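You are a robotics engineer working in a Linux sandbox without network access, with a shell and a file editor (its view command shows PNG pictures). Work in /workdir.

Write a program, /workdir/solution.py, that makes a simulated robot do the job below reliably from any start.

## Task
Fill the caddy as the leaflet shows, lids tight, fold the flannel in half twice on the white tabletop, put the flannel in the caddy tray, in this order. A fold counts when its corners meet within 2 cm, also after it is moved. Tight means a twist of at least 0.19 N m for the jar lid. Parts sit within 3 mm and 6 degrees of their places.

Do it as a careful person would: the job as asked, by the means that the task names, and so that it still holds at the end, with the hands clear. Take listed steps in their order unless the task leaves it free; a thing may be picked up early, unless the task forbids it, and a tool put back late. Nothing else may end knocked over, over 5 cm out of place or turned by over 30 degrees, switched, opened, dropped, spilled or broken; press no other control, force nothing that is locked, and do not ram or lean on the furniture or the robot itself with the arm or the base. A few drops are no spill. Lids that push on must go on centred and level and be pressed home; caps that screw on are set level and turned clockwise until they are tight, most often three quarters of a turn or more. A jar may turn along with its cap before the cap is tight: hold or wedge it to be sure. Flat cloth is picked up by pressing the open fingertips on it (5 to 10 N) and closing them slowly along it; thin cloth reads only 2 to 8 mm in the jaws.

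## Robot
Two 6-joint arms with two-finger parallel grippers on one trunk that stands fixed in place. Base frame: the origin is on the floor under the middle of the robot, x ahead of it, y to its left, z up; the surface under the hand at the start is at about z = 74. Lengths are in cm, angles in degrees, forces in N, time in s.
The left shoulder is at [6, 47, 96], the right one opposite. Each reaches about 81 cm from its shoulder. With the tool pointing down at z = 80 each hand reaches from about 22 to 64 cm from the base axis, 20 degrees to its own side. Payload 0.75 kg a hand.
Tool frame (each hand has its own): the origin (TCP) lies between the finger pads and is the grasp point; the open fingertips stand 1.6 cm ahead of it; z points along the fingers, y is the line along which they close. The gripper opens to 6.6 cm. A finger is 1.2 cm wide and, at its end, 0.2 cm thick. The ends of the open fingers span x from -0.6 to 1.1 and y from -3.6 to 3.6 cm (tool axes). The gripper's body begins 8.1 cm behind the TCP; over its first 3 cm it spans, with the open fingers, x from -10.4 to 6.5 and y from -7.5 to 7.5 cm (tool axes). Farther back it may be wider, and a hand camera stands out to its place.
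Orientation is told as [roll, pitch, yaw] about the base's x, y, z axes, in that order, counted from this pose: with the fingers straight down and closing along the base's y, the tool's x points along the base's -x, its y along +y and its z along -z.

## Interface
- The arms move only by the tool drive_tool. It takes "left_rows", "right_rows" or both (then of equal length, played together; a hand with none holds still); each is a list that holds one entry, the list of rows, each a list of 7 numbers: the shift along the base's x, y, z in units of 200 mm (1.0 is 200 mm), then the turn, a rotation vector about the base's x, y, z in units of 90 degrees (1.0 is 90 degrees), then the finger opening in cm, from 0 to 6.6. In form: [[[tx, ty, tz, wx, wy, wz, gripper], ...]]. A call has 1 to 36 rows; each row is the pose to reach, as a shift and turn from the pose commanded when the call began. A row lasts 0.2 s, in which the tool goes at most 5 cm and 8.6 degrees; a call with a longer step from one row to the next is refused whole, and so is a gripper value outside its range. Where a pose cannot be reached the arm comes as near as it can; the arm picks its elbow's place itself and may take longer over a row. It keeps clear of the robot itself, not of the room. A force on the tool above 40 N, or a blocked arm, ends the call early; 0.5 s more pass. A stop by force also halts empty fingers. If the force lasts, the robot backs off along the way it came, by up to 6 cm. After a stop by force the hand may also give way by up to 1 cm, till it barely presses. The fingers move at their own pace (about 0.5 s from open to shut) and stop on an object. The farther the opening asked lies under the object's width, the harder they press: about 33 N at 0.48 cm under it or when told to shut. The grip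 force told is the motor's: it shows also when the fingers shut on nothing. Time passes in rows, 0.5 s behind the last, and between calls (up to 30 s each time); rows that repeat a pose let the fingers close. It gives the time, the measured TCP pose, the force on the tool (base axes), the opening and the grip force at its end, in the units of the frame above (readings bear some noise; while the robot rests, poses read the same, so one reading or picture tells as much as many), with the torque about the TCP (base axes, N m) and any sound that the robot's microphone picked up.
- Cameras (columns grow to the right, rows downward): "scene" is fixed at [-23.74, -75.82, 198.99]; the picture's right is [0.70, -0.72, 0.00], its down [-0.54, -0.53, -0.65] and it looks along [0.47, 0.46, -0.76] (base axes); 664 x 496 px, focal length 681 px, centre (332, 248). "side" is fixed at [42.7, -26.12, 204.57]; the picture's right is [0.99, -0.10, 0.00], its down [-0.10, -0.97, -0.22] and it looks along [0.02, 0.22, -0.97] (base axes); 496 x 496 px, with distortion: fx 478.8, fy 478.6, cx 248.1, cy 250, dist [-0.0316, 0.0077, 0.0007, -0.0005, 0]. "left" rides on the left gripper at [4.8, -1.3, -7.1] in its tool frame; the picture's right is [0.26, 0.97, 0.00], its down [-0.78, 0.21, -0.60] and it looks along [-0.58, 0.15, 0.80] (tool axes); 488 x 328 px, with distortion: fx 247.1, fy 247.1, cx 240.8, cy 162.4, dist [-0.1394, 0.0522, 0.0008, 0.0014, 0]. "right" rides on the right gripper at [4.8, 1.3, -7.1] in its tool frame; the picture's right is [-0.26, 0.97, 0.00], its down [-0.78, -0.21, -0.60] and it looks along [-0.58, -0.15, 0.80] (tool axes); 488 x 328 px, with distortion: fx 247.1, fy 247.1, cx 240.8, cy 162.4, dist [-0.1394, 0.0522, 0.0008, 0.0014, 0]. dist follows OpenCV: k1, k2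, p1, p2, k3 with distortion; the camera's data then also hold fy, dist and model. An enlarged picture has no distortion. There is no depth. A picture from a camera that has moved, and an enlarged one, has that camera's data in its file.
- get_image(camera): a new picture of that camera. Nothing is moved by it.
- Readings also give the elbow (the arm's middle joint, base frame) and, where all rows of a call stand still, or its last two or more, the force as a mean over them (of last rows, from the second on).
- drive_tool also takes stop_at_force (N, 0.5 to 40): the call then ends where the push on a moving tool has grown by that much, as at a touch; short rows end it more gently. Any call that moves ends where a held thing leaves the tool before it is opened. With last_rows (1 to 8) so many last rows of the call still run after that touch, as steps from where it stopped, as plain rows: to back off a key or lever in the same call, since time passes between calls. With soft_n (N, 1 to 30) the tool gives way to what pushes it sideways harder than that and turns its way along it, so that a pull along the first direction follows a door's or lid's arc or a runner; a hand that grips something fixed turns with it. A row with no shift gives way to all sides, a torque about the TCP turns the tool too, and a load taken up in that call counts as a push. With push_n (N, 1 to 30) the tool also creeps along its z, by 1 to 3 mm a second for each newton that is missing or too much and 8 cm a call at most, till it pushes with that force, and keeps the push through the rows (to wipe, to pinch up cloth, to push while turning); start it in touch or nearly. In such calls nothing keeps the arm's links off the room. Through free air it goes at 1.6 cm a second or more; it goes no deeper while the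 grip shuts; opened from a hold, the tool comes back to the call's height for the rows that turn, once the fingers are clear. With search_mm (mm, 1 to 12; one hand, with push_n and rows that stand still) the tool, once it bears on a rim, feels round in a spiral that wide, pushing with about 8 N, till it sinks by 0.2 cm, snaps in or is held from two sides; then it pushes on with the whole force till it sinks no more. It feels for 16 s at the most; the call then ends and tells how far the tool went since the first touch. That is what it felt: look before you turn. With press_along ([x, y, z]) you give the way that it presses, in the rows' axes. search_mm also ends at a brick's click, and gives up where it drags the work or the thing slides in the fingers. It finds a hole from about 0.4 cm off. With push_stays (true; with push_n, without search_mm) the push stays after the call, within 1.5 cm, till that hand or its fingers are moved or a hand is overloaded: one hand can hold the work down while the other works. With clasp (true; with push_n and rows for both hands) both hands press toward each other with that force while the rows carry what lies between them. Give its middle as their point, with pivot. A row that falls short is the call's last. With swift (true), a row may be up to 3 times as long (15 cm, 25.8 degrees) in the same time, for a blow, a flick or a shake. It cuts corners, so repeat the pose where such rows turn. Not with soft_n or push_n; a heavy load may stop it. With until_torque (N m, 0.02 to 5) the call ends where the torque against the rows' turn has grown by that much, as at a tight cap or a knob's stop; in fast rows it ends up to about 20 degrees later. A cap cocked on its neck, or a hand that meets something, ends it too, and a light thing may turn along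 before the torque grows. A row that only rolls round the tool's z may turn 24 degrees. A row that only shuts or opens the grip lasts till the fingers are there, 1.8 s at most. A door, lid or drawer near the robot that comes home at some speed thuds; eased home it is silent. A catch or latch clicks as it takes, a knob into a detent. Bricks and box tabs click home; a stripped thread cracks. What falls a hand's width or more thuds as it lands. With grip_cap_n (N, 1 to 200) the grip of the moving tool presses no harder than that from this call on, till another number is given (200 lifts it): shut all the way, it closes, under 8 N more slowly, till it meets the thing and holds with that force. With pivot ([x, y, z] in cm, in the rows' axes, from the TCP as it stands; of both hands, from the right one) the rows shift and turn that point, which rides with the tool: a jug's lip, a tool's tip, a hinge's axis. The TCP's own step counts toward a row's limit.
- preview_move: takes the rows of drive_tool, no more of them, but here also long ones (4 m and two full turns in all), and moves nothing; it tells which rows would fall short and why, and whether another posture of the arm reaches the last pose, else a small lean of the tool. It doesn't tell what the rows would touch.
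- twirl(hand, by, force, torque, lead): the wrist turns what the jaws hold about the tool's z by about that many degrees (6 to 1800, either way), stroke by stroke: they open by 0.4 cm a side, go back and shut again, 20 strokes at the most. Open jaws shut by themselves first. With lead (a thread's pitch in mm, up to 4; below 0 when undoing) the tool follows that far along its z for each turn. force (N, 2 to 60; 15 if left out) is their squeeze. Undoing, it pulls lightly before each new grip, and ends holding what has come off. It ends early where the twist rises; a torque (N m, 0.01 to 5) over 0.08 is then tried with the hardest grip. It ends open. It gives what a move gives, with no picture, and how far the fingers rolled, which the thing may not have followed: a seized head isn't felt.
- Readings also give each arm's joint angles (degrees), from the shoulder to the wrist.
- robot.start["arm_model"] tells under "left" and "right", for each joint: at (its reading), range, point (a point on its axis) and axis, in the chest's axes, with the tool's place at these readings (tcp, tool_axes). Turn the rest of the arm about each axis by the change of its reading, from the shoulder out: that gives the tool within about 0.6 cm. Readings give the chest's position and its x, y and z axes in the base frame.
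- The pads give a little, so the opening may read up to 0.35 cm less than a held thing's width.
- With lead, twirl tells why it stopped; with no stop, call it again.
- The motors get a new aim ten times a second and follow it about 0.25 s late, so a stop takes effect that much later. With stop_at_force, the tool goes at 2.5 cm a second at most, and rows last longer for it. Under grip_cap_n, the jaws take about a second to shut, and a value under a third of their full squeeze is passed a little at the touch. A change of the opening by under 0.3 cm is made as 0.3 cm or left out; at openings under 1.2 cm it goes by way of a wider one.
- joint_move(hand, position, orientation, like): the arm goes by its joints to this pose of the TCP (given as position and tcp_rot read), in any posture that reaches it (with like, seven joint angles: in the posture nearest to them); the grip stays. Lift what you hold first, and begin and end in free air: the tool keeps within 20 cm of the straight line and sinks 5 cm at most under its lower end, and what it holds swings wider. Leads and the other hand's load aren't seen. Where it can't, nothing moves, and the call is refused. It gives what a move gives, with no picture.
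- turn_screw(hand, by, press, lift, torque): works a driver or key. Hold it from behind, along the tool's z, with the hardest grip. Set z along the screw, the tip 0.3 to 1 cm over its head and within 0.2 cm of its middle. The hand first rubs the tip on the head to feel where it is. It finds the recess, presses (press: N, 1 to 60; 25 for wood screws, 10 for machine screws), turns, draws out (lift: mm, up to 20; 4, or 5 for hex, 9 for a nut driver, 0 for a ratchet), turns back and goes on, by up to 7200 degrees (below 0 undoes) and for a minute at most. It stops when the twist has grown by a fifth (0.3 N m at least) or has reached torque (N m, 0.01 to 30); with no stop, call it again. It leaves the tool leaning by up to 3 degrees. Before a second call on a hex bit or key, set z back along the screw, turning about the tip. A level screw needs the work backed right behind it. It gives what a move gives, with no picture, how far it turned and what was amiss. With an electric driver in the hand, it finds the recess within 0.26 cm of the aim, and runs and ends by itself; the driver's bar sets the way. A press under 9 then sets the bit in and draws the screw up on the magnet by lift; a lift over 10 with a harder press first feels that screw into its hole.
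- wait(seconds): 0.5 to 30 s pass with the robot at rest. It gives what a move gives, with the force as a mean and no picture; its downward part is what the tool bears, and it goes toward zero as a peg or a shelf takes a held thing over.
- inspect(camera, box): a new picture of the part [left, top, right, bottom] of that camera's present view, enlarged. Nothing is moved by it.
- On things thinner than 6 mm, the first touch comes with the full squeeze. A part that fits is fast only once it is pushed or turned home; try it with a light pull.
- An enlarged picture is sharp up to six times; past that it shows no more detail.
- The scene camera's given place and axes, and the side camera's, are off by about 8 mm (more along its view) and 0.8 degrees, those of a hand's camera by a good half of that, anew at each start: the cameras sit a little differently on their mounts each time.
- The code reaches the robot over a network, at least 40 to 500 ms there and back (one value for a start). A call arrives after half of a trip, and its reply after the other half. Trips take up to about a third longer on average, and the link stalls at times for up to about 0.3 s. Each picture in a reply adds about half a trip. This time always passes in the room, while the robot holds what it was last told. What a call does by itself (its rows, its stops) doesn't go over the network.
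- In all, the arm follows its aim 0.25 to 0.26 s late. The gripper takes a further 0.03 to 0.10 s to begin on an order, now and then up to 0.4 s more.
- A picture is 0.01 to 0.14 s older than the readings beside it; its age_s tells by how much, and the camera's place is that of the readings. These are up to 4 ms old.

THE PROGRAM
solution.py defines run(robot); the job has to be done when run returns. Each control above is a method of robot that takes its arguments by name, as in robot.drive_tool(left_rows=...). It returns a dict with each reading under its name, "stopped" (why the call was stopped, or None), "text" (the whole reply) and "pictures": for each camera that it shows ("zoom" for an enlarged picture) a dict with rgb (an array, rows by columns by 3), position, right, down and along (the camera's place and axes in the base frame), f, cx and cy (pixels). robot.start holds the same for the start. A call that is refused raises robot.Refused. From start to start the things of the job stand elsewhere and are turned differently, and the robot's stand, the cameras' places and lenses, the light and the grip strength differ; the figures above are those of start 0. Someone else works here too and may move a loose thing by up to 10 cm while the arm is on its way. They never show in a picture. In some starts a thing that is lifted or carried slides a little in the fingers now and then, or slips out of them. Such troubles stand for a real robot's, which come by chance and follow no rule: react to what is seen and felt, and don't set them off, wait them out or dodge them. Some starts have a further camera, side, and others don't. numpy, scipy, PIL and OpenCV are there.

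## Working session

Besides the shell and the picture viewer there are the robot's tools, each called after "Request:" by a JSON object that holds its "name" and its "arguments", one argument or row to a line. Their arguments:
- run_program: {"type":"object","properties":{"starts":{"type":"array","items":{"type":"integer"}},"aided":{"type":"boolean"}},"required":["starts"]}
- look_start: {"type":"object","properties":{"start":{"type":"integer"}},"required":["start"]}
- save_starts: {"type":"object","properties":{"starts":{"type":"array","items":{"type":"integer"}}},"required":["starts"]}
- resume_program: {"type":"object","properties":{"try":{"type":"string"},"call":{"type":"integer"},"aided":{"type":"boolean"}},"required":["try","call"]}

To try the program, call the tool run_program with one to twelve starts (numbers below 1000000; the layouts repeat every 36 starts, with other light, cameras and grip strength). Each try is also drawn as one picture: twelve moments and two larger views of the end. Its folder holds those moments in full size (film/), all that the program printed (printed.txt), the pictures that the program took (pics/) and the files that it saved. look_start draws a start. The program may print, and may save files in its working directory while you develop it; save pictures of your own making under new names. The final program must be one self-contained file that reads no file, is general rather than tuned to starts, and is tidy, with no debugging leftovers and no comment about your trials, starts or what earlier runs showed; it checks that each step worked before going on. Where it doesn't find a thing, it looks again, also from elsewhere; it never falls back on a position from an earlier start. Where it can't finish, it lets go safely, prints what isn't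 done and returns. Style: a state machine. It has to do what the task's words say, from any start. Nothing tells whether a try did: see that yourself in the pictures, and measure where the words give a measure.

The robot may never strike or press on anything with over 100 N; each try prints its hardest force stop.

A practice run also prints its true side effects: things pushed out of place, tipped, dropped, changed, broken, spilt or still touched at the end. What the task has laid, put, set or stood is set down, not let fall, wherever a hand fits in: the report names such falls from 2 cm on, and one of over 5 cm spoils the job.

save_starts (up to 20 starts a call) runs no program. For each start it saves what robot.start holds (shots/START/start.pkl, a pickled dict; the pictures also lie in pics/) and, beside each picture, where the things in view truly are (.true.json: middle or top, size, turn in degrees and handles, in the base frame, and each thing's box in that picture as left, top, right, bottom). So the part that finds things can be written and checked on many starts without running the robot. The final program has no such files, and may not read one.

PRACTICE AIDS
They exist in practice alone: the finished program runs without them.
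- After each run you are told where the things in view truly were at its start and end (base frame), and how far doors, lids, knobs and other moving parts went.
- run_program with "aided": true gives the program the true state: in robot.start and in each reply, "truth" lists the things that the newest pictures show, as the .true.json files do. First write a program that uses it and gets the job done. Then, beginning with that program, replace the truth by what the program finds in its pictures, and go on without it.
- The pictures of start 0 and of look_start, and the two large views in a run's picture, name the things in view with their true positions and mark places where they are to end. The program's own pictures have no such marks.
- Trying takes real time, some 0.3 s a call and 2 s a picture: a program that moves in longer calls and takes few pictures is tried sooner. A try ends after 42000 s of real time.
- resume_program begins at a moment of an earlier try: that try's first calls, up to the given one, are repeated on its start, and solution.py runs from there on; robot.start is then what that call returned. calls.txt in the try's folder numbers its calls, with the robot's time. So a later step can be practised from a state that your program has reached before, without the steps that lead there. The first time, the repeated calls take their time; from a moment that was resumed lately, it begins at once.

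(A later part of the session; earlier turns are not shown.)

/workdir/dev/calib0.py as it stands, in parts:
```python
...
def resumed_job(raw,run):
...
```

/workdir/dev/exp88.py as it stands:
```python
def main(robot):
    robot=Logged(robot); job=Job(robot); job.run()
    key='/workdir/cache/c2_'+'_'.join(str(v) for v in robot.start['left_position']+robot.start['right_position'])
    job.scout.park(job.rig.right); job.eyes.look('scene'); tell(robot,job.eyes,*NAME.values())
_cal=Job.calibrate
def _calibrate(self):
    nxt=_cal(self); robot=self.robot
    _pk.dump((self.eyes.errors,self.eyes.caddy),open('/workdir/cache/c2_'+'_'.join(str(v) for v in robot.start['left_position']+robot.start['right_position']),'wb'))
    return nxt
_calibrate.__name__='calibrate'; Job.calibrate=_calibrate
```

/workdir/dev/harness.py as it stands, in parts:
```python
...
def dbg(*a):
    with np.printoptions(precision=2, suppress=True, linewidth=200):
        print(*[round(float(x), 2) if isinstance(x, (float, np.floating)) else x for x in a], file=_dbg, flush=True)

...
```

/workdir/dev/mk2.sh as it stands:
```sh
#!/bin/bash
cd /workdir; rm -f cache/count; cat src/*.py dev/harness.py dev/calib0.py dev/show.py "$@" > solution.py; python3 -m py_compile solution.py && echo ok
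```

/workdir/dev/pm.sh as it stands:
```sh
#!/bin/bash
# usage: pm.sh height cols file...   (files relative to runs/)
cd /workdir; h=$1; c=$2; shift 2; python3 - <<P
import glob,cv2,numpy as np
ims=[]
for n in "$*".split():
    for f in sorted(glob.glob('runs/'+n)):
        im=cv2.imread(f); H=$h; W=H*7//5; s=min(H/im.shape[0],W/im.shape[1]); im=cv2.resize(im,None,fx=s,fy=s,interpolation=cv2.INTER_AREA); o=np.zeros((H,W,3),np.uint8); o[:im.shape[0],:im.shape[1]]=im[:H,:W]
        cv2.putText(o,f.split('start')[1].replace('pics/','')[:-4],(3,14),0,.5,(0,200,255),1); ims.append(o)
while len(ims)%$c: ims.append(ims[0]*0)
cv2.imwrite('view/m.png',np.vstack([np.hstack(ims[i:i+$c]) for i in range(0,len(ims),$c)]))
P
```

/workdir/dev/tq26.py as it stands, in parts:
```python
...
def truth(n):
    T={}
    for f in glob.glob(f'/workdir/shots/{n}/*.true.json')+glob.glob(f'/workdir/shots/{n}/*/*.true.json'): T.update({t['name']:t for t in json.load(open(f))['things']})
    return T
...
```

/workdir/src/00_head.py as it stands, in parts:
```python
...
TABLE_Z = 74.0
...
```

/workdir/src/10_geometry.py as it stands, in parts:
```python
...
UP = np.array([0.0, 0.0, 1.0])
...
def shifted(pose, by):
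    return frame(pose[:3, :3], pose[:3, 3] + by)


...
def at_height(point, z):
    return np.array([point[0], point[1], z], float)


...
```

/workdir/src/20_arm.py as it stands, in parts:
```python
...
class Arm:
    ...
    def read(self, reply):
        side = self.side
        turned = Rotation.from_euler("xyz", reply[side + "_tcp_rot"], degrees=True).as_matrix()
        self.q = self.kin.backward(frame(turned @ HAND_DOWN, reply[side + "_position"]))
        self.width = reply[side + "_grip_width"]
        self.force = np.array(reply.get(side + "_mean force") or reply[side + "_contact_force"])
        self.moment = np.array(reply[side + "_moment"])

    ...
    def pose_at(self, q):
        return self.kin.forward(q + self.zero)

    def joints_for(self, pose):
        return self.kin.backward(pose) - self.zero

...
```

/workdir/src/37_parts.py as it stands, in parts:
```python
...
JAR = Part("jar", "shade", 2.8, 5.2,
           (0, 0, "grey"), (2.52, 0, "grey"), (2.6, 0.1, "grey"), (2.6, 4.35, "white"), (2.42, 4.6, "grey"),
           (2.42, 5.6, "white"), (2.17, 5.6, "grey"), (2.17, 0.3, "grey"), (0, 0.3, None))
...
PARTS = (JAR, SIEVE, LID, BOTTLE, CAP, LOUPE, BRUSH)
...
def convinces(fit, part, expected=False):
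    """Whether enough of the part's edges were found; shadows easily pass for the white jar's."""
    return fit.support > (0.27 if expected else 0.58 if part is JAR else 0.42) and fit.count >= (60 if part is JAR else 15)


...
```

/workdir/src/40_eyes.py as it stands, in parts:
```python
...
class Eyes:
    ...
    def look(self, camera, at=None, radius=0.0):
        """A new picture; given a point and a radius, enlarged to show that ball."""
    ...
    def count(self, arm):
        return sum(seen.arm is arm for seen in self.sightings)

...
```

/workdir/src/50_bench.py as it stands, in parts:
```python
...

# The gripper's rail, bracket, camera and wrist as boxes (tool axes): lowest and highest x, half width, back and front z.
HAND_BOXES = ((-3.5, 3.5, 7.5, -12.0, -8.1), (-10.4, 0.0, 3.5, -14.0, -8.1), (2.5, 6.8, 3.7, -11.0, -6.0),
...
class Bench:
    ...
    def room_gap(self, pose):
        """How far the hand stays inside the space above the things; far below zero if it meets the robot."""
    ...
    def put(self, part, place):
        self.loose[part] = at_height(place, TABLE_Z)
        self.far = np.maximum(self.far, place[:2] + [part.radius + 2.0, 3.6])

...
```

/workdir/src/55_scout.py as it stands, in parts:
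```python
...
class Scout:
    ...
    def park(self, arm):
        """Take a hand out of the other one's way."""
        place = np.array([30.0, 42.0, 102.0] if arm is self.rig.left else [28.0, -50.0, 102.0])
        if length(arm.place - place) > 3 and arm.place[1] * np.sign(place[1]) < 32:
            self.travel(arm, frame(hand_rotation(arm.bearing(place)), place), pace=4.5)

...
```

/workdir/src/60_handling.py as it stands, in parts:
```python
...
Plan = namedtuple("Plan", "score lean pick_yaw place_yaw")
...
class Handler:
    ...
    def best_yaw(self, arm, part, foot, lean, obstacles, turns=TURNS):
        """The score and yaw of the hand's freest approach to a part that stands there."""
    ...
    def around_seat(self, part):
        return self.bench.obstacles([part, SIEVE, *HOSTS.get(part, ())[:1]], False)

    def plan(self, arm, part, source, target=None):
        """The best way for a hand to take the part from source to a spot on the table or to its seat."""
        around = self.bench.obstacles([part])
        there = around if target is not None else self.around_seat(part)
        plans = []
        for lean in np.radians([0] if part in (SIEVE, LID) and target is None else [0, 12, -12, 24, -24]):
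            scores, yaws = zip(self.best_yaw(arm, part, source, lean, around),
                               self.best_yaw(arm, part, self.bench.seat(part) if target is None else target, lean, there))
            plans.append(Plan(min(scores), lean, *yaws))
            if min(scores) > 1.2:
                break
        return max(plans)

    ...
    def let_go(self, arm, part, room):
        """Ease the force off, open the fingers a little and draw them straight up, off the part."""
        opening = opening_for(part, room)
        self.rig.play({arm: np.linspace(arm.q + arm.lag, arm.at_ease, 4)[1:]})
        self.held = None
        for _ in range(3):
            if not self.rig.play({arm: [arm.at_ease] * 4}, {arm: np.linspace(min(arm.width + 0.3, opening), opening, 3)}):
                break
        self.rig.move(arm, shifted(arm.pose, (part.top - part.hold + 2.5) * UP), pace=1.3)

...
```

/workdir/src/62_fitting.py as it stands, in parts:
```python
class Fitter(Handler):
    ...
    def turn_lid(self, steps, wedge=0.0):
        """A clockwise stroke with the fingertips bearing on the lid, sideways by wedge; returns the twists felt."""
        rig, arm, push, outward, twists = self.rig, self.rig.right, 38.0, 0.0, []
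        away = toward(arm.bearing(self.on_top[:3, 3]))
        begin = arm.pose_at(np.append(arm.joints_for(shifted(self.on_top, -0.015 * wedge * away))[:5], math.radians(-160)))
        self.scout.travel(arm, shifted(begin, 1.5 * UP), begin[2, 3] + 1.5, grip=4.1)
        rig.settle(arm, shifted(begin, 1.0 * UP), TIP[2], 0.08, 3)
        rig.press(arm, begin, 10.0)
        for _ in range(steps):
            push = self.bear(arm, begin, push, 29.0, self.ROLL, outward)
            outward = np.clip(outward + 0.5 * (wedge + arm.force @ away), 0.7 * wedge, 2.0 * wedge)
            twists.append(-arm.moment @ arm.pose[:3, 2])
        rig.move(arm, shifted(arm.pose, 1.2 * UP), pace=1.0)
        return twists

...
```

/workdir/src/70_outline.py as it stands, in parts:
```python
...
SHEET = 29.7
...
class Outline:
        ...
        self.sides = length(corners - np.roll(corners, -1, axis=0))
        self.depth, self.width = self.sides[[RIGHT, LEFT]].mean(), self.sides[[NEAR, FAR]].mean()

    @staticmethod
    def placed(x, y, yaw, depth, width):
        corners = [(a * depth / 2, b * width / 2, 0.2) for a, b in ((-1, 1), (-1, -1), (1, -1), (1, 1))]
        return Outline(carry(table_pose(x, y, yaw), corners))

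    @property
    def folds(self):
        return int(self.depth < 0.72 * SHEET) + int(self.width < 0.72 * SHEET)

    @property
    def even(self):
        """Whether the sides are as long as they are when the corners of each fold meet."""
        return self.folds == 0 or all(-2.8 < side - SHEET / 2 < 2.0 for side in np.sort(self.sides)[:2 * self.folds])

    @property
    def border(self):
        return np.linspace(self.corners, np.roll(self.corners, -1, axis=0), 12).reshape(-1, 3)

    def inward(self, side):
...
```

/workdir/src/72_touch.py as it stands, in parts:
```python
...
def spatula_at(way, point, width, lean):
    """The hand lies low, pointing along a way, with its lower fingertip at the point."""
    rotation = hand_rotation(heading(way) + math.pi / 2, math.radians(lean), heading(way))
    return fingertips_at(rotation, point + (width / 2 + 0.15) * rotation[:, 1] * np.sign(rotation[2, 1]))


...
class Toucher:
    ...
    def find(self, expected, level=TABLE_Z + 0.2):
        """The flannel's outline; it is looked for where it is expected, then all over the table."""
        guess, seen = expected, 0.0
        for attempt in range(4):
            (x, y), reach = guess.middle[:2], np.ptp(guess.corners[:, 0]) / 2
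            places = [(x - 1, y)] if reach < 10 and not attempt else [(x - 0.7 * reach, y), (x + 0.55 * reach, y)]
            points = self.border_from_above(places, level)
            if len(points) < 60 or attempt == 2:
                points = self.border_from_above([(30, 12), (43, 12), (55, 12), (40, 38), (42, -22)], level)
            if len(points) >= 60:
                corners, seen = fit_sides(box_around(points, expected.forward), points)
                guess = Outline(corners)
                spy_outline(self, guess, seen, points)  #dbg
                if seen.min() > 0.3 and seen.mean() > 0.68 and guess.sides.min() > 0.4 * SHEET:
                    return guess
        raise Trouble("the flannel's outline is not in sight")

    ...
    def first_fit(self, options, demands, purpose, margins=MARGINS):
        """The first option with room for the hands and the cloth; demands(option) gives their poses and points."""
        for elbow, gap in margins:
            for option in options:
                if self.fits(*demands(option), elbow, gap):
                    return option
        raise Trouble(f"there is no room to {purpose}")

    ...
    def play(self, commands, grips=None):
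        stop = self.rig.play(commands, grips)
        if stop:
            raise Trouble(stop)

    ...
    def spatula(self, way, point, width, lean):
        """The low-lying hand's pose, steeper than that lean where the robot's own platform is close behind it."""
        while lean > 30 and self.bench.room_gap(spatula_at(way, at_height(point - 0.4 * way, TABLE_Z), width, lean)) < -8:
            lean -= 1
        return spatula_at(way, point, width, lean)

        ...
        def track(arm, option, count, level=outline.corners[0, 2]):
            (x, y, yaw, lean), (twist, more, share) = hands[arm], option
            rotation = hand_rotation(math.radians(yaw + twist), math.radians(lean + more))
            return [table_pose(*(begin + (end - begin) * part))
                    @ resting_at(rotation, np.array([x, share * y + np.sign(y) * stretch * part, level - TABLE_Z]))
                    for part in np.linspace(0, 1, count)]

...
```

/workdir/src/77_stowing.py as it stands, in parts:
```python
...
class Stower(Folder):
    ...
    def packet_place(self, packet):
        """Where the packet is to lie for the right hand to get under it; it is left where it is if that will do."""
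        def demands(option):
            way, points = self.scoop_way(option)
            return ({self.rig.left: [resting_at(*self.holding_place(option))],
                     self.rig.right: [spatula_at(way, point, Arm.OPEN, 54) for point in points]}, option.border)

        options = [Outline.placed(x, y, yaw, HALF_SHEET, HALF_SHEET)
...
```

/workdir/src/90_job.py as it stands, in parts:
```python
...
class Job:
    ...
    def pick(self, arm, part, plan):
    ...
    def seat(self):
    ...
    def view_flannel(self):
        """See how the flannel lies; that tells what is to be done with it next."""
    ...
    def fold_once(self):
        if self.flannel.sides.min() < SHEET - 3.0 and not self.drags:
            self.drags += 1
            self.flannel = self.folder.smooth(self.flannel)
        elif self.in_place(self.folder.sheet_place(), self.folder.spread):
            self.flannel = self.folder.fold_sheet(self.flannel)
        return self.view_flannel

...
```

```bash
cd /workdir && python3 - <<'Q'
def sub(f,a,b):
    s=open(f).read(); assert s.count(a)==1,(f,a,s.count(a)); open(f,'w').write(s.replace(a,b))
sub('src/90_job.py','SHEET - 3.0','SHEET - 3.5')
sub('src/37_parts.py','''    return fit.support > (0.27 if expected else 0.58 if part is JAR else 0.42) and fit.count >= (60 if part is JAR else 15)''','''    support, count = (0.58, 60) if part is JAR else (0.42, 15)
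    return fit.support > (0.27 if expected else support) and fit.count >= count''')
sub('src/50_bench.py',"as boxes (tool axes): lowest and highest x, half width, back and front z.","as boxes (tool axes): least and most x, half width, back and front z.")
sub('src/60_handling.py','''            scores, yaws = zip(self.best_yaw(arm, part, source, lean, around),
                               self.best_yaw(arm, part, self.bench.seat(part) if target is None else target, lean, there))''','''            scores, yaws = zip(self.best_yaw(arm, part, source, lean, around),
                               self.best_yaw(arm, part, goal, lean, there))''')
sub('src/60_handling.py','''        there = around if target is not None else self.around_seat(part)
''','''        goal, there = (self.bench.seat(part), self.around_seat(part)) if target is None else (target, around)
''')
sub('src/60_handling.py','''            if not self.rig.play({arm: [arm.at_ease] * 4}, {arm: np.linspace(min(arm.width + 0.3, opening), opening, 3)}):''','''            widths = np.linspace(min(arm.width + 0.3, opening), opening, 3)
            if not self.rig.play({arm: [arm.at_ease] * 4}, {arm: widths}):''')
sub('src/62_fitting.py','''        begin = arm.pose_at(np.append(arm.joints_for(shifted(self.on_top, -0.015 * wedge * away))[:5], math.radians(-160)))''','''        joints = arm.joints_for(shifted(self.on_top, -0.015 * wedge * away))
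        begin = arm.pose_at(np.append(joints[:5], math.radians(-160)))''')
sub('src/72_touch.py','''        while lean > 30 and self.bench.room_gap(spatula_at(way, at_height(point - 0.4 * way, TABLE_Z), width, lean)) < -8:''','''        behind = at_height(point - 0.4 * way, TABLE_Z)
        while lean > 30 and self.bench.room_gap(spatula_at(way, behind, width, lean)) < -8:''')
Q
sed -n 80,100p src/77_stowing.py
cat > dev/exp98.py <<'Q'
def main(raw):
    robot,job=resumed_job(raw,'172_start10046'); rig=job.rig; L,R=rig.arms; F=job.folder
    for p,xy in zip(PARTS,[(29.2,21.6),(51.7,45.2),(54.3,36.7),(38.8,37.7),(44.9,23),(31.7,42.3),(40.4,31.8)]): job.bench.put(p,np.array([*xy,74.]))
    job.bench.cloth_under=lambda p: np.array([45.9,6.4,74])
    job.pick(L,JAR,Plan(1,0.,0.,0)); dbg('>',robot.truth.get('flannel'))
    job.scout.park(L)
    s=job.view_flannel(); dbg('>',job.flannel.sides,job.flannel.corners); job.eyes.look('scene')
Q
dev/mk2.sh dev/rs.py dev/exp98.py
```

```text
            poses = lay_track(rotation, tray + (hang - 8.5) * way - 0.4 * rotation[:, 0], way, knots, (4, 7, 7, 4, 1))
            return [shifted(pose, 0.5 * max(9 - k, 0) * at_height(rotation[:, 0], 0)) for k, pose in enumerate(poses)]

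        def effort(option):
            roll = abs(arm.joints_for(track(option)[-1])[5] - arm.q[5])
            return option[2] / 10 + option[3] / 6 + roll / 3 + 2 * abs(option[0] @ caddy[:3, 1]) + 2.5 * option[1]

        options = itertools.product((caddy[:3, 0], -caddy[:3, 0], -caddy[:3, 1]), (1, -1), (0, 10, 22), (0, 8, 16, 24))
        option = self.first_fit(sorted(options, key=effort), lambda option: (
            {arm: track(option)[::-3] + [track(option)[0], shifted(track(option)[-1], 2.1 * option[0] + 0.6 * UP)]}, []),
            "lay the flannel into the tray", self.MARGINS[1:])
        dbg('TRAY', option[0] @ caddy[:3, :2], option[1:])  #dbg
        return option[0], track(option)

    def uncurl(self, arm, pose):
        """Tip the hand and back; the hanging packet, which curls toward its underside, springs flat."""
        for angle in np.radians([-30, -22, -14]):
            tipped = fingertips_at(pose[:3, :3] @ rot_x(angle), carry(pose, TIP))
            if self.fits({arm: [tipped]}, [], *self.MARGINS[1]):
                self.rig.move(arm, tipped, pose, pace=1.5)
                dbg('UNCURL', math.degrees(angle))  #dbg
ok
```

Request:
{"name": "resume_program", "arguments": {
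  "try": "172_start10046",
  "call": 52,
  "aided": true
}}

```text
start 10046: the program ran to its end; ended at 179 s after 51 calls; force stops 0; side effects: soak jar is still touched; picture: runs/187_start10046/film.png
truly, at the start (base frame, cm): caddy middle [49.0, -27.3, 75.5], turned -7.0 degrees; soaking jar middle [29.2, 21.6, 76.8], turned -34.0 degrees; ring sieve middle [51.7, 45.2, 76.3], turned 97.0 degrees; silver wash bottle middle [38.8, 37.7, 78.5], turned 160.0 degrees; eye loupe middle [31.7, 42.3, 76.2], turned -136.0 degrees; ring brush middle [40.4, 31.8, 78.5], turned -93.0 degrees; jar lid middle [54.3, 36.7, 74.7], turned -100.0 degrees; bottle cap middle [44.9, 23.0, 75.0], turned 52.0 degrees; flannel middle [45.9, 6.4, 74.2], its own corners [[29.5, 19.3, 74.4], [32.6, -9.2, 74.2], [62.1, -6.4, 74.1], [59.3, 22.1, 74.1]], 97% lying open; white tabletop top [56.2, 7.5, 74.0], turned -90.0 degrees; caddy tray top [49.6, -22.8, 74.8], turned -7.0 degrees
truly, at the end (base frame, cm): caddy middle [49.0, -27.3, 75.5], turned -7.0 degrees; soaking jar middle [40.4, 11.5, 100.4], turned 82.0 degrees; ring sieve middle [51.7, 45.2, 76.3], turned 97.0 degrees; silver wash bottle middle [38.8, 37.7, 78.5], turned 160.0 degrees; eye loupe middle [31.7, 42.3, 76.2], turned -136.0 degrees; ring brush middle [40.4, 31.8, 78.5], turned -93.0 degrees; jar lid middle [54.3, 36.7, 74.7], turned -100.0 degrees; bottle cap middle [44.3, 23.8, 75.0], turned 39.0 degrees; flannel middle [42.6, 8.6, 74.4], its own corners [[32.7, 22.6, 74.1], [28.5, -4.7, 74.2], [58.3, -5.0, 74.1], [53.7, 24.5, 74.1]], 85% lying open; white tabletop top [56.2, 7.5, 74.0], turned -90.0 degrees; caddy tray top [49.6, -22.8, 74.8], turned -7.0 degrees
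```

```bash
cd /workdir && cat runs/187_start10046/debug.txt runs/187_start10046/printed.txt | cut -c1-260
```

```text
pick left jar [ 1.    0.   -2.31  0.  ] fit [-0.05 -0.03  0.07] 0.62 113
gripped 5.04 0.08 [0.18 0.01 0.05]
STRIP [ 3.8 -4.6 -4.8] [23.85 30.51 85.07] [[32.8, 22.6, 74.1], [28.5, -4.7, 74.2], [58.3, -5.0, 74.1], [53.7, 24.5, 74.1]]
hold jar 5.04 [ 0.12  0.01 -0.23 -0.57 -3.32] [0.01 0.01 0.02 0.37 0.23] 0.65 91
> {'name': 'flannel', 'centre': [42.6, 8.6, 74.4], 'corners': [[58.3, -5.0, 74.1], [53.7, 24.5, 74.1], [32.7, 22.6, 74.1], [28.5, -4.7, 74.2]], 'top_z': 77.9, 'own_corners': [[32.7, 22.6, 74.1], [28.5, -4.7, 74.2], [58.3, -5.0, 74.1], [53.7, 24.5, 74.1]], 'lie
SEEN 28 0 [42.8  8.9  3.9] [25.7 28.6 29.9 24.2] [0.8 0.8 0.4 0.6] true 
SEEN 32 0 [41.8  9.1  3. ] [26.6 22.9 30.1 22.7] [0.6 0.8 0.3 0.6] true 
SEEN 46 0 [43.   9.   3.8] [25.9 28.  29.6 25.1] [0.5 1.  0.1 0.6] true 
SEEN 51 0 [42.   8.9  3.4] [26.3 23.9 29.9 22.7] [0.6 0.8 0.3 0.6] true 
CRASH Traceback (most recent call last):
  File "solution.py", line 2688, in run
    try: main(robot)
         ~~~~^^^^^^^
  File "solution.py", line 2814, in main
    s=job.view_flannel(); dbg('>',job.flannel.sides,job.flannel.corners); job.eyes.look('scene')
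  File "solution.py", line 2571, in view_flannel
    self.flannel = self.folder.find(expected, TABLE_Z + 0.1 + 0.15 * expected.folds + CADDY_FLOOR * stowed)
                   ~~~~~~~~~~~~~~~~^^^^^^^^^^^^^^^^^^^^^^^^^^^^^^^^^^^^^^^^^^^^^^^^^^^^^^^^^^^^^^^^^^^^^^^^
  File "solution.py", line 1834, in find
    raise Trouble("the flannel's outline is not in sight")
<run_path>.Trouble: the flannel's outline is not in sight
```

```bash
cd /workdir && ls runs/187_start10046/film | tail -4; dev/pm.sh 330 3 $(cd runs; ls 187_start10046/film/*.png | tail -1)  $(cd runs; ls 187_start10046/pics/*.png | tail -2)
```

```text
08_157s.png
09_166s.png
10_176s.png
11_179s.png
```

View /workdir/view/m.png

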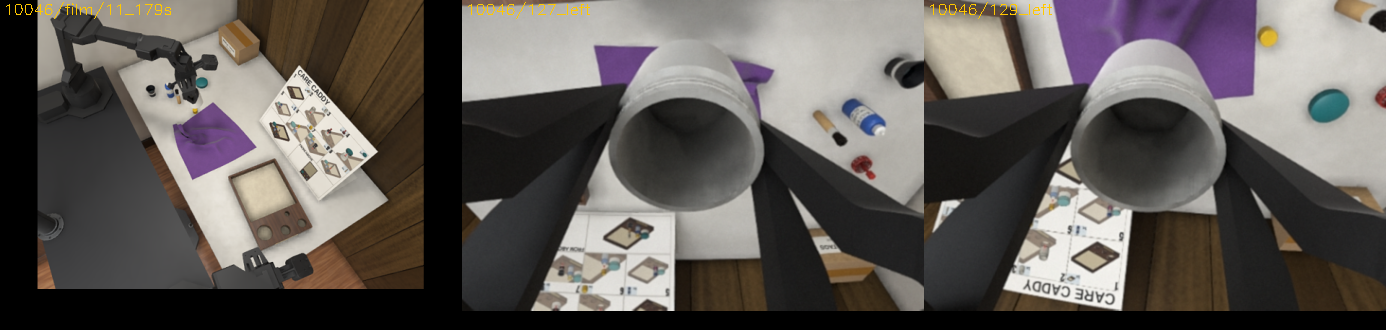

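```bash
cd /workdir && python3 - <<'Q'
def sub(f,a,b):
    s=open(f).read(); assert s.count(a)==1,(f,a,s.count(a)); open(f,'w').write(s.replace(a,b))
sub('src/72_touch.py','''                if seen.min() > 0.3 and seen.mean() > 0.68 and guess.sides.min() > 0.4 * SHEET:
''','''                least, mean = (0.15, 0.5) if attempt and guess.rucked else (0.3, 0.68)
                if seen.min() > least and seen.mean() > mean and guess.sides.min() > 0.4 * SHEET:
''')
sub('src/70_outline.py','''    @property
    def even(self):''','''    @property
    def rucked(self):
        return self.folds == 0 and self.sides.min() < SHEET - 3.5

    @property
    def even(self):''')
sub('src/90_job.py','self.flannel.sides.min() < SHEET - 3.5 and','self.flannel.rucked and')
sub('src/77_stowing.py','''        option = self.first_fit(sorted(options, key=effort), lambda option: (
            {arm: track(option)[::-3] + [track(option)[0], shifted(track(option)[-1], 2.1 * option[0] + 0.6 * UP)]}, []),
            "lay the flannel into the tray", self.MARGINS[1:])
''','''        option = self.first_fit(sorted(options, key=effort), demands, "lay the flannel into the tray", self.MARGINS[1:])
''')
sub('src/77_stowing.py','''        options = itertools.product((caddy[:3, 0], -caddy''','''        def demands(option):
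            poses = track(option)
            return {arm: poses[::-3] + [poses[0], shifted(poses[-1], 2.1 * option[0] + 0.6 * UP)]}, []

        options = itertools.product((caddy[:3, 0], -caddy''')
Q
dev/mk2.sh dev/exp88.py
```

```text
ok
```

Request:
{"name": "run_program", "arguments": {
  "starts": [10081,10082,10083,10084,10085,10086,10087,10088,10089,10090,10091,10092],
  "aided": true
}}

```text
start 10081: the program ran to its end; ended at 1074 s after 598 calls; force stops 0; side effects: none; picture: runs/188_start10081/film.png
truly, at the start (base frame, cm): caddy middle [43.6, -30.3, 75.5], turned -100.0 degrees; soaking jar middle [26.3, 8.3, 76.8], turned -168.0 degrees; ring sieve middle [51.5, 47.1, 76.3], turned -28.0 degrees; silver wash bottle middle [37.1, 20.4, 78.5], turned -27.0 degrees; eye loupe middle [29.2, 29.6, 76.2], turned 163.0 degrees; ring brush middle [50.3, 30.3, 78.5], turned -105.0 degrees; jar lid middle [42.0, 34.7, 74.7], turned 83.0 degrees; bottle cap middle [27.8, 22.9, 75.0], turned -66.0 degrees; flannel middle [48.2, 4.5, 74.2], its own corners [[31.9, 17.2, 74.1], [34.9, -11.2, 74.3], [64.5, -8.3, 74.1], [61.6, 20.2, 74.1]], 96% lying open; white tabletop top [56.2, 7.5, 74.0], turned -90.0 degrees; caddy tray top [48.2, -31.1, 74.8], turned -100.0 degrees
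truly, at the end (base frame, cm): caddy middle [43.8, -30.1, 75.5], turned -101.0 degrees; soaking jar middle [35.2, -21.9, 77.6], turned 138.0 degrees; ring sieve middle [35.3, -21.8, 77.5], turned -166.0 degrees; silver wash bottle middle [31.9, -28.6, 79.3], turned -84.0 degrees; eye loupe middle [30.6, -35.1, 77.0], turned 109.0 degrees; ring brush middle [36.1, -32.7, 79.3], turned -100.0 degrees; jar lid middle [35.2, -21.9, 80.0], turned 175.0 degrees; bottle cap middle [31.9, -28.6, 83.4], turned -83.0 degrees; flannel middle [49.1, -31.0, 75.3], its own corners [[40.9, -35.5, 74.9], [39.8, -35.2, 75.6], [40.2, -35.7, 75.2], [40.6, -35.6, 75.1]], 26% lying open; white tabletop top [56.2, 7.5, 74.0], turned -90.0 degrees; caddy tray top [48.3, -31.0, 74.8], turned -101.0 degrees
hand_over: no way to hand the cap over
done

start 10082: the program ran to its end; ended at 948 s after 597 calls; force stops 0; side effects: none; picture: runs/188_start10082/film.png
truly, at the start (base frame, cm): caddy middle [49.0, -27.3, 75.5], turned -7.0 degrees; soaking jar middle [29.2, 21.6, 76.8], turned -34.0 degrees; ring sieve middle [51.7, 45.2, 76.3], turned 97.0 degrees; silver wash bottle middle [38.8, 37.7, 78.5], turned 160.0 degrees; eye loupe middle [31.7, 42.3, 76.2], turned -136.0 degrees; ring brush middle [40.4, 31.8, 78.5], turned -93.0 degrees; jar lid middle [54.3, 36.7, 74.7], turned -100.0 degrees; bottle cap middle [44.9, 23.0, 75.0], turned 52.0 degrees; flannel middle [45.9, 6.4, 74.2], its own corners [[29.5, 19.3, 74.4], [32.6, -9.2, 74.2], [62.1, -6.4, 74.1], [59.3, 22.1, 74.1]], 97% lying open; white tabletop top [56.2, 7.5, 74.0], turned -90.0 degrees; caddy tray top [49.6, -22.8, 74.8], turned -7.0 degrees
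truly, at the end (base frame, cm): caddy middle [49.0, -27.3, 75.5], turned -8.0 degrees; soaking jar middle [41.4, -36.4, 77.6], turned 33.0 degrees; ring sieve middle [41.4, -36.3, 77.5], turned -25.0 degrees; silver wash bottle middle [48.2, -39.3, 79.3], turned 68.0 degrees; eye loupe middle [54.8, -40.2, 77.0], turned -130.0 degrees; ring brush middle [52.0, -34.9, 79.4], turned 67.0 degrees; jar lid middle [41.4, -36.4, 80.0], turned 17.0 degrees; bottle cap middle [48.2, -39.3, 83.4], turned -49.0 degrees; flannel middle [36.3, 6.8, 74.3], its own corners [[46.6, 19.3, 74.1], [42.7, -9.7, 74.1], [43.4, -5.5, 74.4], [38.4, 23.7, 74.1]], 55% lying open; white tabletop top [56.2, 7.5, 74.0], turned -90.0 degrees; caddy tray top [49.6, -22.8, 74.8], turned -8.0 degrees
hand_over: the sieve is not where it was
fold_once: there is no room to drag the flannel
view_flannel: the flannel's corners do not meet
view_flannel: the flannel's corners do not meet
view_flannel: the flannel's corners do not meet
view_flannel: the flannel's corners do not meet
view_flannel: the flannel's corners do not meet
not done: fold the flannel once, fold it again, put it in the tray

start 10083: the program ran to its end; ended at 1025 s after 636 calls; force stops 0; side effects: none; picture: runs/188_start10083/film.png
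truly, at the start (base frame, cm): caddy middle [41.8, -29.3, 75.5], turned -23.0 degrees; soaking jar middle [48.2, 29.2, 76.8], turned -158.0 degrees; ring sieve middle [60.0, 41.0, 76.3], turned 7.0 degrees; silver wash bottle middle [27.0, 12.1, 78.5], turned 128.0 degrees; eye loupe middle [34.7, 34.4, 76.2], turned -81.0 degrees; ring brush middle [29.8, 41.8, 78.5], turned -53.0 degrees; jar lid middle [46.7, 53.1, 74.7], turned 41.0 degrees; bottle cap middle [40.8, 40.8, 75.0], turned 143.0 degrees; flannel middle [50.0, 5.5, 74.2], its own corners [[34.6, 19.3, 74.1], [35.7, -9.2, 74.3], [65.3, -8.4, 74.1], [64.4, 20.2, 74.1]], 97% lying open; white tabletop top [56.2, 7.5, 74.0], turned -90.0 degrees; caddy tray top [43.6, -25.0, 74.8], turned -23.0 degrees
truly, at the end (base frame, cm): caddy middle [41.8, -29.3, 75.5], turned -23.0 degrees; soaking jar middle [32.0, -35.9, 77.6], turned -76.0 degrees; ring sieve middle [32.0, -35.8, 77.5], turned 151.0 degrees; silver wash bottle middle [37.9, -40.6, 79.3], turned 55.0 degrees; eye loupe middle [43.9, -43.1, 77.0], turned -79.0 degrees; ring brush middle [42.8, -37.2, 79.3], turned 83.0 degrees; jar lid middle [32.0, -35.9, 80.0], turned -51.0 degrees; bottle cap middle [37.9, -40.6, 83.4], turned 64.0 degrees; flannel middle [43.4, -25.5, 75.2], its own corners [[46.4, -34.7, 74.9], [47.9, -34.3, 75.6], [48.0, -34.3, 75.3], [47.4, -34.6, 75.0]], 26% lying open; white tabletop top [56.2, 7.5, 74.0], turned -90.0 degrees; caddy tray top [43.6, -25.0, 74.8], turned -23.0 degrees
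done

start 10084: the program ran to its end; ended at 1141 s after 622 calls; force stops 0; side effects: none; picture: runs/188_start10084/film.png
truly, at the start (base frame, cm): caddy middle [45.1, -30.3, 75.5], turned -108.0 degrees; soaking jar middle [50.6, 52.4, 76.8], turned 92.0 degrees; ring sieve middle [41.0, 31.6, 76.3], turned 24.0 degrees; silver wash bottle middle [32.1, -8.8, 78.5], turned 175.0 degrees; eye loupe middle [27.9, 37.3, 76.2], turned 118.0 degrees; ring brush middle [34.3, 33.1, 78.5], turned -107.0 degrees; jar lid middle [57.5, 27.4, 74.7], turned -25.0 degrees; bottle cap middle [47.5, 21.1, 75.0], turned -12.0 degrees; flannel middle [48.2, 4.5, 74.2], its own corners [[31.9, 17.2, 74.1], [34.9, -11.2, 74.3], [64.5, -8.3, 74.1], [61.6, 20.2, 74.1]], 96% lying open; white tabletop top [56.2, 7.5, 74.0], turned -90.0 degrees; caddy tray top [49.5, -31.7, 74.8], turned -108.0 degrees
truly, at the end (base frame, cm): caddy middle [45.1, -30.4, 75.5], turned -107.0 degrees; soaking jar middle [37.4, -21.2, 77.6], turned -32.0 degrees; silver wash bottle middle [33.3, -27.5, 79.3], turned 158.0 degrees; eye loupe middle [31.4, -33.8, 77.0], turned 38.0 degrees; ring brush middle [37.2, -32.1, 79.3], turned -113.0 degrees; jar lid middle [37.4, -21.2, 80.0], turned -99.0 degrees; bottle cap middle [33.3, -27.5, 83.4], turned -58.0 degrees; flannel middle [50.3, -31.7, 75.3], its own corners [[41.6, -35.2, 74.9], [40.8, -35.3, 75.6], [41.2, -35.7, 75.2], [41.4, -35.5, 75.1]], 26% lying open; white tabletop top [56.2, 7.5, 74.0], turned -90.0 degrees; caddy tray top [49.5, -31.7, 74.8], turned -107.0 degrees
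the lid is as tight as the fingers get it, yet its twist reads only 0.17 N m
done

start 10085: the program ran to its end; ended at 1213 s after 655 calls; force stops 0; side effects: none; picture: runs/188_start10085/film.png
truly, at the start (base frame, cm): caddy middle [42.6, -23.0, 75.5], turned -103.0 degrees; soaking jar middle [37.6, 34.5, 76.8], turned 132.0 degrees; ring sieve middle [23.0, 14.5, 76.3], turned -157.0 degrees; silver wash bottle middle [47.4, 30.4, 78.5], turned -160.0 degrees; eye loupe middle [32.1, 26.0, 76.2], turned 107.0 degrees; ring brush middle [21.6, 41.1, 78.5], turned -73.0 degrees; jar lid middle [52.7, 47.9, 74.7], turned 97.0 degrees; bottle cap middle [38.5, 45.5, 75.0], turned -8.0 degrees; flannel middle [43.2, 9.5, 74.2], its own corners [[26.9, 22.2, 74.1], [29.9, -6.2, 74.3], [59.5, -3.3, 74.1], [56.6, 25.2, 74.1]], 96% lying open; white tabletop top [51.2, 12.5, 74.0], turned -90.0 degrees; caddy tray top [47.0, -24.0, 74.8], turned -103.0 degrees; leaflet middle [71.5, -2.9, 87.3], turned -89.0 degrees
truly, at the end (base frame, cm): caddy middle [42.6, -23.0, 75.5], turned -103.0 degrees; soaking jar middle [34.3, -14.4, 77.6], turned 65.0 degrees; ring sieve middle [34.4, -14.3, 77.5], turned 138.0 degrees; silver wash bottle middle [30.7, -21.0, 79.3], turned 134.0 degrees; eye loupe middle [29.2, -27.5, 77.0], turned 53.0 degrees; ring brush middle [34.8, -25.3, 79.3], turned -88.0 degrees; jar lid middle [34.3, -14.4, 80.0], turned -87.0 degrees; bottle cap middle [30.7, -21.0, 83.4], turned -63.0 degrees; flannel middle [47.5, -23.8, 75.2], its own corners [[39.0, -28.8, 74.9], [39.3, -29.3, 75.6], [39.6, -29.5, 75.3], [39.0, -29.1, 75.0]], 26% lying open; white tabletop top [51.2, 12.5, 74.0], turned -90.0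 degrees; caddy tray top [47.0, -24.0, 74.8], turned -103.0 degrees
hand_over: the jar is not where it was
done

start 10086: the program ran to its end; ended at 1032 s after 621 calls; force stops 0; side effects: none; picture: runs/188_start10086/film.png
truly, at the start (base frame, cm): caddy middle [42.5, -29.1, 75.5], turned -158.0 degrees; soaking jar middle [27.5, -2.1, 76.8], turned 59.0 degrees; ring sieve middle [37.2, 32.2, 76.3], turned 65.0 degrees; silver wash bottle middle [30.6, 27.2, 78.5], turned -51.0 degrees; eye loupe middle [57.7, 35.3, 76.2], turned 28.0 degrees; ring brush middle [27.8, 36.9, 78.5], turned -74.0 degrees; jar lid middle [34.7, 47.0, 74.7], turned -92.0 degrees; bottle cap middle [46.4, 26.8, 75.0], turned 111.0 degrees; flannel middle [49.7, 6.1, 74.2], its own corners [[33.7, 19.2, 74.1], [36.1, -9.3, 74.3], [65.7, -7.1, 74.1], [63.4, 21.5, 74.1]], 97% lying open; white tabletop top [56.2, 7.5, 74.0], turned -90.0 degrees; caddy tray top [44.2, -33.4, 74.8], turned -158.0 degrees; leaflet middle [76.6, -12.1, 87.3], turned -93.0 degrees
truly, at the end (base frame, cm): caddy middle [42.4, -29.1, 75.5], turned -158.0 degrees; soaking jar middle [44.7, -17.4, 77.6], turned 14.0 degrees; ring sieve middle [44.7, -17.4, 77.5], turned -22.0 degrees; silver wash bottle middle [37.3, -18.2, 79.3], turned -102.0 degrees; eye loupe middle [31.1, -20.7, 77.0], turned -45.0 degrees; ring brush middle [36.1, -24.1, 79.3], turned -130.0 degrees; jar lid middle [44.7, -17.4, 80.0], turned 15.0 degrees; bottle cap middle [37.3, -18.2, 83.4], turned 72.0 degrees; flannel middle [44.8, -33.9, 75.2], its own corners [[36.3, -29.6, 74.9], [35.7, -29.4, 75.6], [35.6, -29.9, 75.3], [36.1, -29.4, 75.1]], 27% lying open; white tabletop top [56.2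, 7.5, 74.0], turned -90.0 degrees; caddy tray top [44.1, -33.4, 74.8], turned -158.0 degrees
done

start 10087: the program ran to its end; ended at 1067 s after 639 calls; force stops 1, the hardest at 45 N; side effects: none; picture: runs/188_start10087/film.png
truly, at the start (base frame, cm): caddy middle [45.3, -28.9, 75.5], turned -8.0 degrees; soaking jar middle [57.2, 28.4, 76.8], turned -20.0 degrees; ring sieve middle [40.3, 46.4, 76.3], turned 124.0 degrees; silver wash bottle middle [48.5, 54.2, 78.5], turned 147.0 degrees; eye loupe middle [35.8, 21.9, 76.2], turned -58.0 degrees; ring brush middle [29.2, 34.6, 78.5], turned -107.0 degrees; jar lid middle [43.2, 29.1, 74.7], turned 175.0 degrees; bottle cap middle [31.4, 28.0, 75.0], turned 62.0 degrees; flannel middle [49.9, 5.5, 74.2], its own corners [[34.3, 19.0, 74.1], [35.9, -9.5, 74.3], [65.5, -8.1, 74.1], [64.0, 20.5, 74.1]], 96% lying open; white tabletop top [56.2, 7.5, 74.0], turned -90.0 degrees; caddy tray top [45.9, -24.3, 74.8], turned -8.0 degrees
truly, at the end (base frame, cm): caddy middle [45.3, -28.9, 75.5], turned -8.0 degrees; soaking jar middle [37.8, -38.0, 77.6], turned -28.0 degrees; ring sieve middle [37.8, -38.1, 77.5], turned 14.0 degrees; silver wash bottle middle [44.6, -40.8, 79.3], turned 104.0 degrees; eye loupe middle [51.2, -41.7, 77.0], turned -22.0 degrees; ring brush middle [48.4, -36.3, 79.3], turned 56.0 degrees; jar lid middle [37.8, -38.0, 80.0], turned -81.0 degrees; bottle cap middle [44.6, -40.8, 83.4], turned 171.0 degrees; flannel middle [45.8, -24.5, 75.2], its own corners [[40.1, -16.9, 74.9], [40.0, -16.2, 75.6], [39.7, -16.7, 75.2], [39.9, -16.8, 75.1]], 26% lying open; white tabletop top [56.2, 7.5, 74.0], turned -90.0 degrees; caddy tray top [45.9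, -24.3, 74.8], turned -8.0 degrees
secure: stopped in row 3 (right hand): the force on the tool passed its limit at 45 N (the readings are from after the stop); the commanded pose is now the measured one
done

start 10088: the program ran to its end; ended at 967 s after 608 calls; force stops 0; side effects: none; picture: runs/188_start10088/film.png
truly, at the start (base frame, cm): caddy middle [41.1, -26.3, 75.5], turned -78.0 degrees; soaking jar middle [27.4, 19.5, 76.8], turned 53.0 degrees; ring sieve middle [46.1, 43.5, 76.3], turned 17.0 degrees; silver wash bottle middle [34.7, 32.5, 78.5], turned -56.0 degrees; eye loupe middle [42.1, 53.4, 76.2], turned 174.0 degrees; ring brush middle [36.4, 43.3, 78.5], turned -117.0 degrees; jar lid middle [45.3, 26.1, 74.7], turned 38.0 degrees; bottle cap middle [29.3, 11.3, 75.0], turned 155.0 degrees; flannel middle [48.2, 4.5, 74.2], its own corners [[31.9, 17.2, 74.1], [34.9, -11.2, 74.3], [64.5, -8.3, 74.1], [61.6, 20.2, 74.1]], 96% lying open; white tabletop top [56.2, 7.5, 74.0], turned -90.0 degrees; caddy tray top [45.6, -25.4, 74.8], turned -78.0 degrees
truly, at the end (base frame, cm): caddy middle [41.1, -26.3, 75.5], turned -78.0 degrees; soaking jar middle [30.1, -21.9, 77.6], turned 8.0 degrees; ring sieve middle [30.0, -22.0, 77.5], turned -64.0 degrees; silver wash bottle middle [29.6, -29.5, 79.3], turned -113.0 degrees; eye loupe middle [30.9, -36.0, 77.0], turned 86.0 degrees; ring brush middle [35.0, -31.6, 79.3], turned -103.0 degrees; jar lid middle [30.1, -21.9, 80.0], turned -180.0 degrees; bottle cap middle [29.6, -29.5, 83.4], turned 124.0 degrees; flannel middle [45.5, -25.0, 75.2], its own corners [[39.8, -32.6, 74.9], [39.4, -33.2, 75.6], [39.6, -33.5, 75.2], [39.5, -32.7, 75.1]],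 26% lying open; white tabletop top [56.2, 7.5, 74.0], turned -90.0 degrees; caddy tray top [45.6, -25.4, 74.8], turned -78.0 degrees
done

start 10089: the program ran to its end; ended at 1277 s after 712 calls; force stops 1, the hardest at 47 N; side effects: none; picture: runs/188_start10089/film.png
truly, at the start (base frame, cm): caddy middle [43.2, -30.4, 75.5], turned 68.0 degrees; soaking jar middle [34.2, 50.7, 76.8], turned 84.0 degrees; ring sieve middle [27.1, 32.4, 76.3], turned 25.0 degrees; silver wash bottle middle [51.3, 29.2, 78.5], turned 100.0 degrees; eye loupe middle [50.8, 36.3, 76.2], turned -110.0 degrees; ring brush middle [46.6, 45.5, 78.5], turned -60.0 degrees; jar lid middle [34.0, 21.7, 74.7], turned -101.0 degrees; bottle cap middle [27.4, 21.3, 75.0], turned 179.0 degrees; flannel middle [48.2, 4.5, 74.2], its own corners [[31.9, 17.2, 74.1], [34.9, -11.2, 74.3], [64.5, -8.3, 74.1], [61.6, 20.2, 74.1]], 96% lying open; white tabletop top [56.2, 7.5, 74.0], turned -90.0 degrees; caddy tray top [38.9, -28.7, 74.8], turned 68.0 degrees
truly, at the end (base frame, cm): caddy middle [43.2, -30.4, 75.5], turned 68.0 degrees; soaking jar middle [50.1, -40.0, 77.6], turned 28.0 degrees; silver wash bottle middle [54.7, -34.1, 79.3], turned 3.0 degrees; eye loupe middle [57.1, -28.0, 77.0], turned 60.0 degrees; ring brush middle [51.2, -29.3, 79.4], turned 145.0 degrees; jar lid middle [50.1, -40.0, 80.0], turned 80.0 degrees; bottle cap middle [54.7, -34.1, 83.4], turned 140.0 degrees; flannel middle [38.3, -28.9, 75.2], its own corners [[29.1, -31.9, 74.9], [28.9, -32.1, 75.6], [29.1, -32.5, 75.2], [28.8, -32.5, 75.0]], 26% lying open; white tabletop top [56.2, 7.5, 74.0], turned -90.0 degrees; caddy tray top [38.9, -28.7, 74.8], turned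 68.0 degrees
seat: the jar has swung in the fingers
secure: stopped in row 3 (right hand): the force on the tool passed its limit at 47 N (the readings are from after the stop); the commanded pose is now the measured one
done

start 10090: the program ran to its end; ended at 1071 s after 637 calls; force stops 0; side effects: none; picture: runs/188_start10090/film.png
truly, at the start (base frame, cm): caddy middle [38.7, -30.5, 75.5], turned -14.0 degrees; soaking jar middle [33.0, 36.6, 76.8], turned 60.0 degrees; ring sieve middle [40.9, 34.5, 76.3], turned 175.0 degrees; silver wash bottle middle [54.9, 27.6, 78.5], turned 88.0 degrees; eye loupe middle [36.2, 23.9, 76.2], turned 107.0 degrees; ring brush middle [39.6, 40.6, 78.5], turned -98.0 degrees; jar lid middle [48.7, 43.5, 74.7], turned 162.0 degrees; bottle cap middle [29.2, 25.9, 75.0], turned 165.0 degrees; flannel middle [48.2, 4.5, 74.2], its own corners [[31.9, 17.2, 74.1], [34.9, -11.2, 74.3], [64.5, -8.3, 74.1], [61.6, 20.2, 74.1]], 96% lying open; white tabletop top [56.2, 7.5, 74.0], turned -90.0 degrees; caddy tray top [39.8, -26.1, 74.8], turned -14.0 degrees
truly, at the end (base frame, cm): caddy middle [38.7, -30.5, 75.5], turned -14.0 degrees; soaking jar middle [30.1, -38.6, 77.6], turned -31.0 degrees; ring sieve middle [30.0, -38.5, 77.5], turned 114.0 degrees; silver wash bottle middle [36.6, -42.4, 79.3], turned 29.0 degrees; eye loupe middle [43.0, -43.9, 77.0], turned 136.0 degrees; ring brush middle [40.8, -38.3, 79.4], turned 36.0 degrees; jar lid middle [30.1, -38.6, 80.0], turned -138.0 degrees; bottle cap middle [36.6, -42.4, 83.4], turned 110.0 degrees; flannel middle [40.3, -26.0, 75.2], its own corners [[45.0, -34.8, 74.9], [45.2, -34.5, 75.5], [45.4, -34.3, 75.2], [45.5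, -34.6, 75.0]], 26% lying open; white tabletop top [56.2, 7.5, 74.0], turned -90.0 degrees; caddy tray top [39.8, -26.1, 74.8], turned -14.0 degrees
done

start 10091: the program ran to its end; ended at 1276 s after 713 calls; force stops 1, the hardest at 46 N; side effects: none; picture: runs/188_start10091/film.png
truly, at the start (base frame, cm): caddy middle [45.2, -30.5, 75.5], turned -87.0 degrees; soaking jar middle [55.3, 41.5, 76.8], turned -93.0 degrees; ring sieve middle [34.4, 20.8, 76.3], turned 146.0 degrees; silver wash bottle middle [38.6, 35.2, 78.5], turned -60.0 degrees; eye loupe middle [32.5, 51.1, 76.2], turned 25.0 degrees; ring brush middle [47.5, 41.3, 78.5], turned -117.0 degrees; jar lid middle [51.6, 24.7, 74.7], turned -174.0 degrees; bottle cap middle [28.9, 0.1, 75.0], turned -159.0 degrees; flannel middle [48.2, 4.5, 74.2], its own corners [[31.9, 17.2, 74.1], [34.9, -11.2, 74.3], [64.5, -8.3, 74.1], [61.6, 20.2, 74.1]], 96% lying open; white tabletop top [56.2, 7.5, 74.0], turned -90.0 degrees; caddy tray top [49.8, -30.3, 74.8], turned -87.0 degrees
truly, at the end (base frame, cm): caddy middle [45.3, -30.5, 75.5], turned -87.0 degrees; soaking jar middle [35.0, -24.6, 77.6], turned 100.0 degrees; silver wash bottle middle [33.4, -31.9, 79.3], turned -117.0 degrees; eye loupe middle [33.7, -38.5, 77.0], turned -71.0 degrees; ring brush middle [38.5, -34.9, 79.3], turned -111.0 degrees; jar lid middle [35.0, -24.6, 80.0], turned -154.0 degrees; bottle cap middle [33.4, -31.9, 83.4], turned 166.0 degrees; flannel middle [50.6, -30.0, 75.3], its own corners [[43.8, -36.4, 74.9], [43.4, -37.4, 75.6], [43.8, -37.7, 75.2], [43.8, -36.7, 75.1]], 26% lying open; white tabletop top [56.2, 7.5, 74.0], turned -90.0 degrees; caddy tray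 top [49.8, -30.3, 74.8], turned -87.0 degrees
secure: stopped in row 4 (right hand): the force on the tool passed its limit at 46 N (the readings are from after the stop); the commanded pose is now the measured one
done

start 10092: the program ran to its end; ended at 1170 s after 598 calls; force stops 0; side effects: none; picture: runs/188_start10092/film.png
truly, at the start (base frame, cm): caddy middle [37.1, -28.0, 75.5], turned 7.0 degrees; soaking jar middle [27.3, 5.3, 76.8], turned -96.0 degrees; ring sieve middle [58.7, 26.4, 76.3], turned 12.0 degrees; silver wash bottle middle [48.8, 34.1, 78.5], turned 157.0 degrees; eye loupe middle [31.9, 25.8, 76.2], turned 19.0 degrees; ring brush middle [27.4, 39.6, 78.5], turned -72.0 degrees; jar lid middle [36.8, 52.5, 74.7], turned -125.0 degrees; bottle cap middle [39.8, 37.3, 75.0], turned -48.0 degrees; flannel middle [48.2, 4.5, 74.2], its own corners [[31.9, 17.2, 74.1], [34.9, -11.2, 74.3], [64.5, -8.3, 74.1], [61.6, 20.2, 74.1]], 96% lying open; white tabletop top [56.2, 7.5, 74.0], turned -90.0 degrees; caddy tray top [36.5, -23.5, 74.8], turned 7.0 degrees
truly, at the end (base frame, cm): caddy middle [37.1, -28.0, 75.5], turned 7.0 degrees; soaking jar middle [32.1, -38.8, 77.6], turned -130.0 degrees; ring sieve middle [32.1, -38.7, 77.5], turned -20.0 degrees; silver wash bottle middle [39.4, -39.8, 79.3], turned 53.0 degrees; eye loupe middle [46.0, -39.1, 77.0], turned 70.0 degrees; ring brush middle [41.9, -34.5, 79.3], turned 87.0 degrees; jar lid middle [32.1, -38.8, 80.0], turned -9.0 degrees; bottle cap middle [39.4, -39.8, 83.4], turned -121.0 degrees; flannel middle [36.6, -22.9, 75.2], its own corners [[43.1, -29.5, 74.9], [44.8, -29.0, 75.6], [45.0, -28.6, 75.2], [43.9, -29.3, 75.1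]], 27% lying open; white tabletop top [56.2, 7.5, 74.0], turned -90.0 degrees; caddy tray top [36.5, -23.5, 74.8], turned 7.0 degrees
done
```

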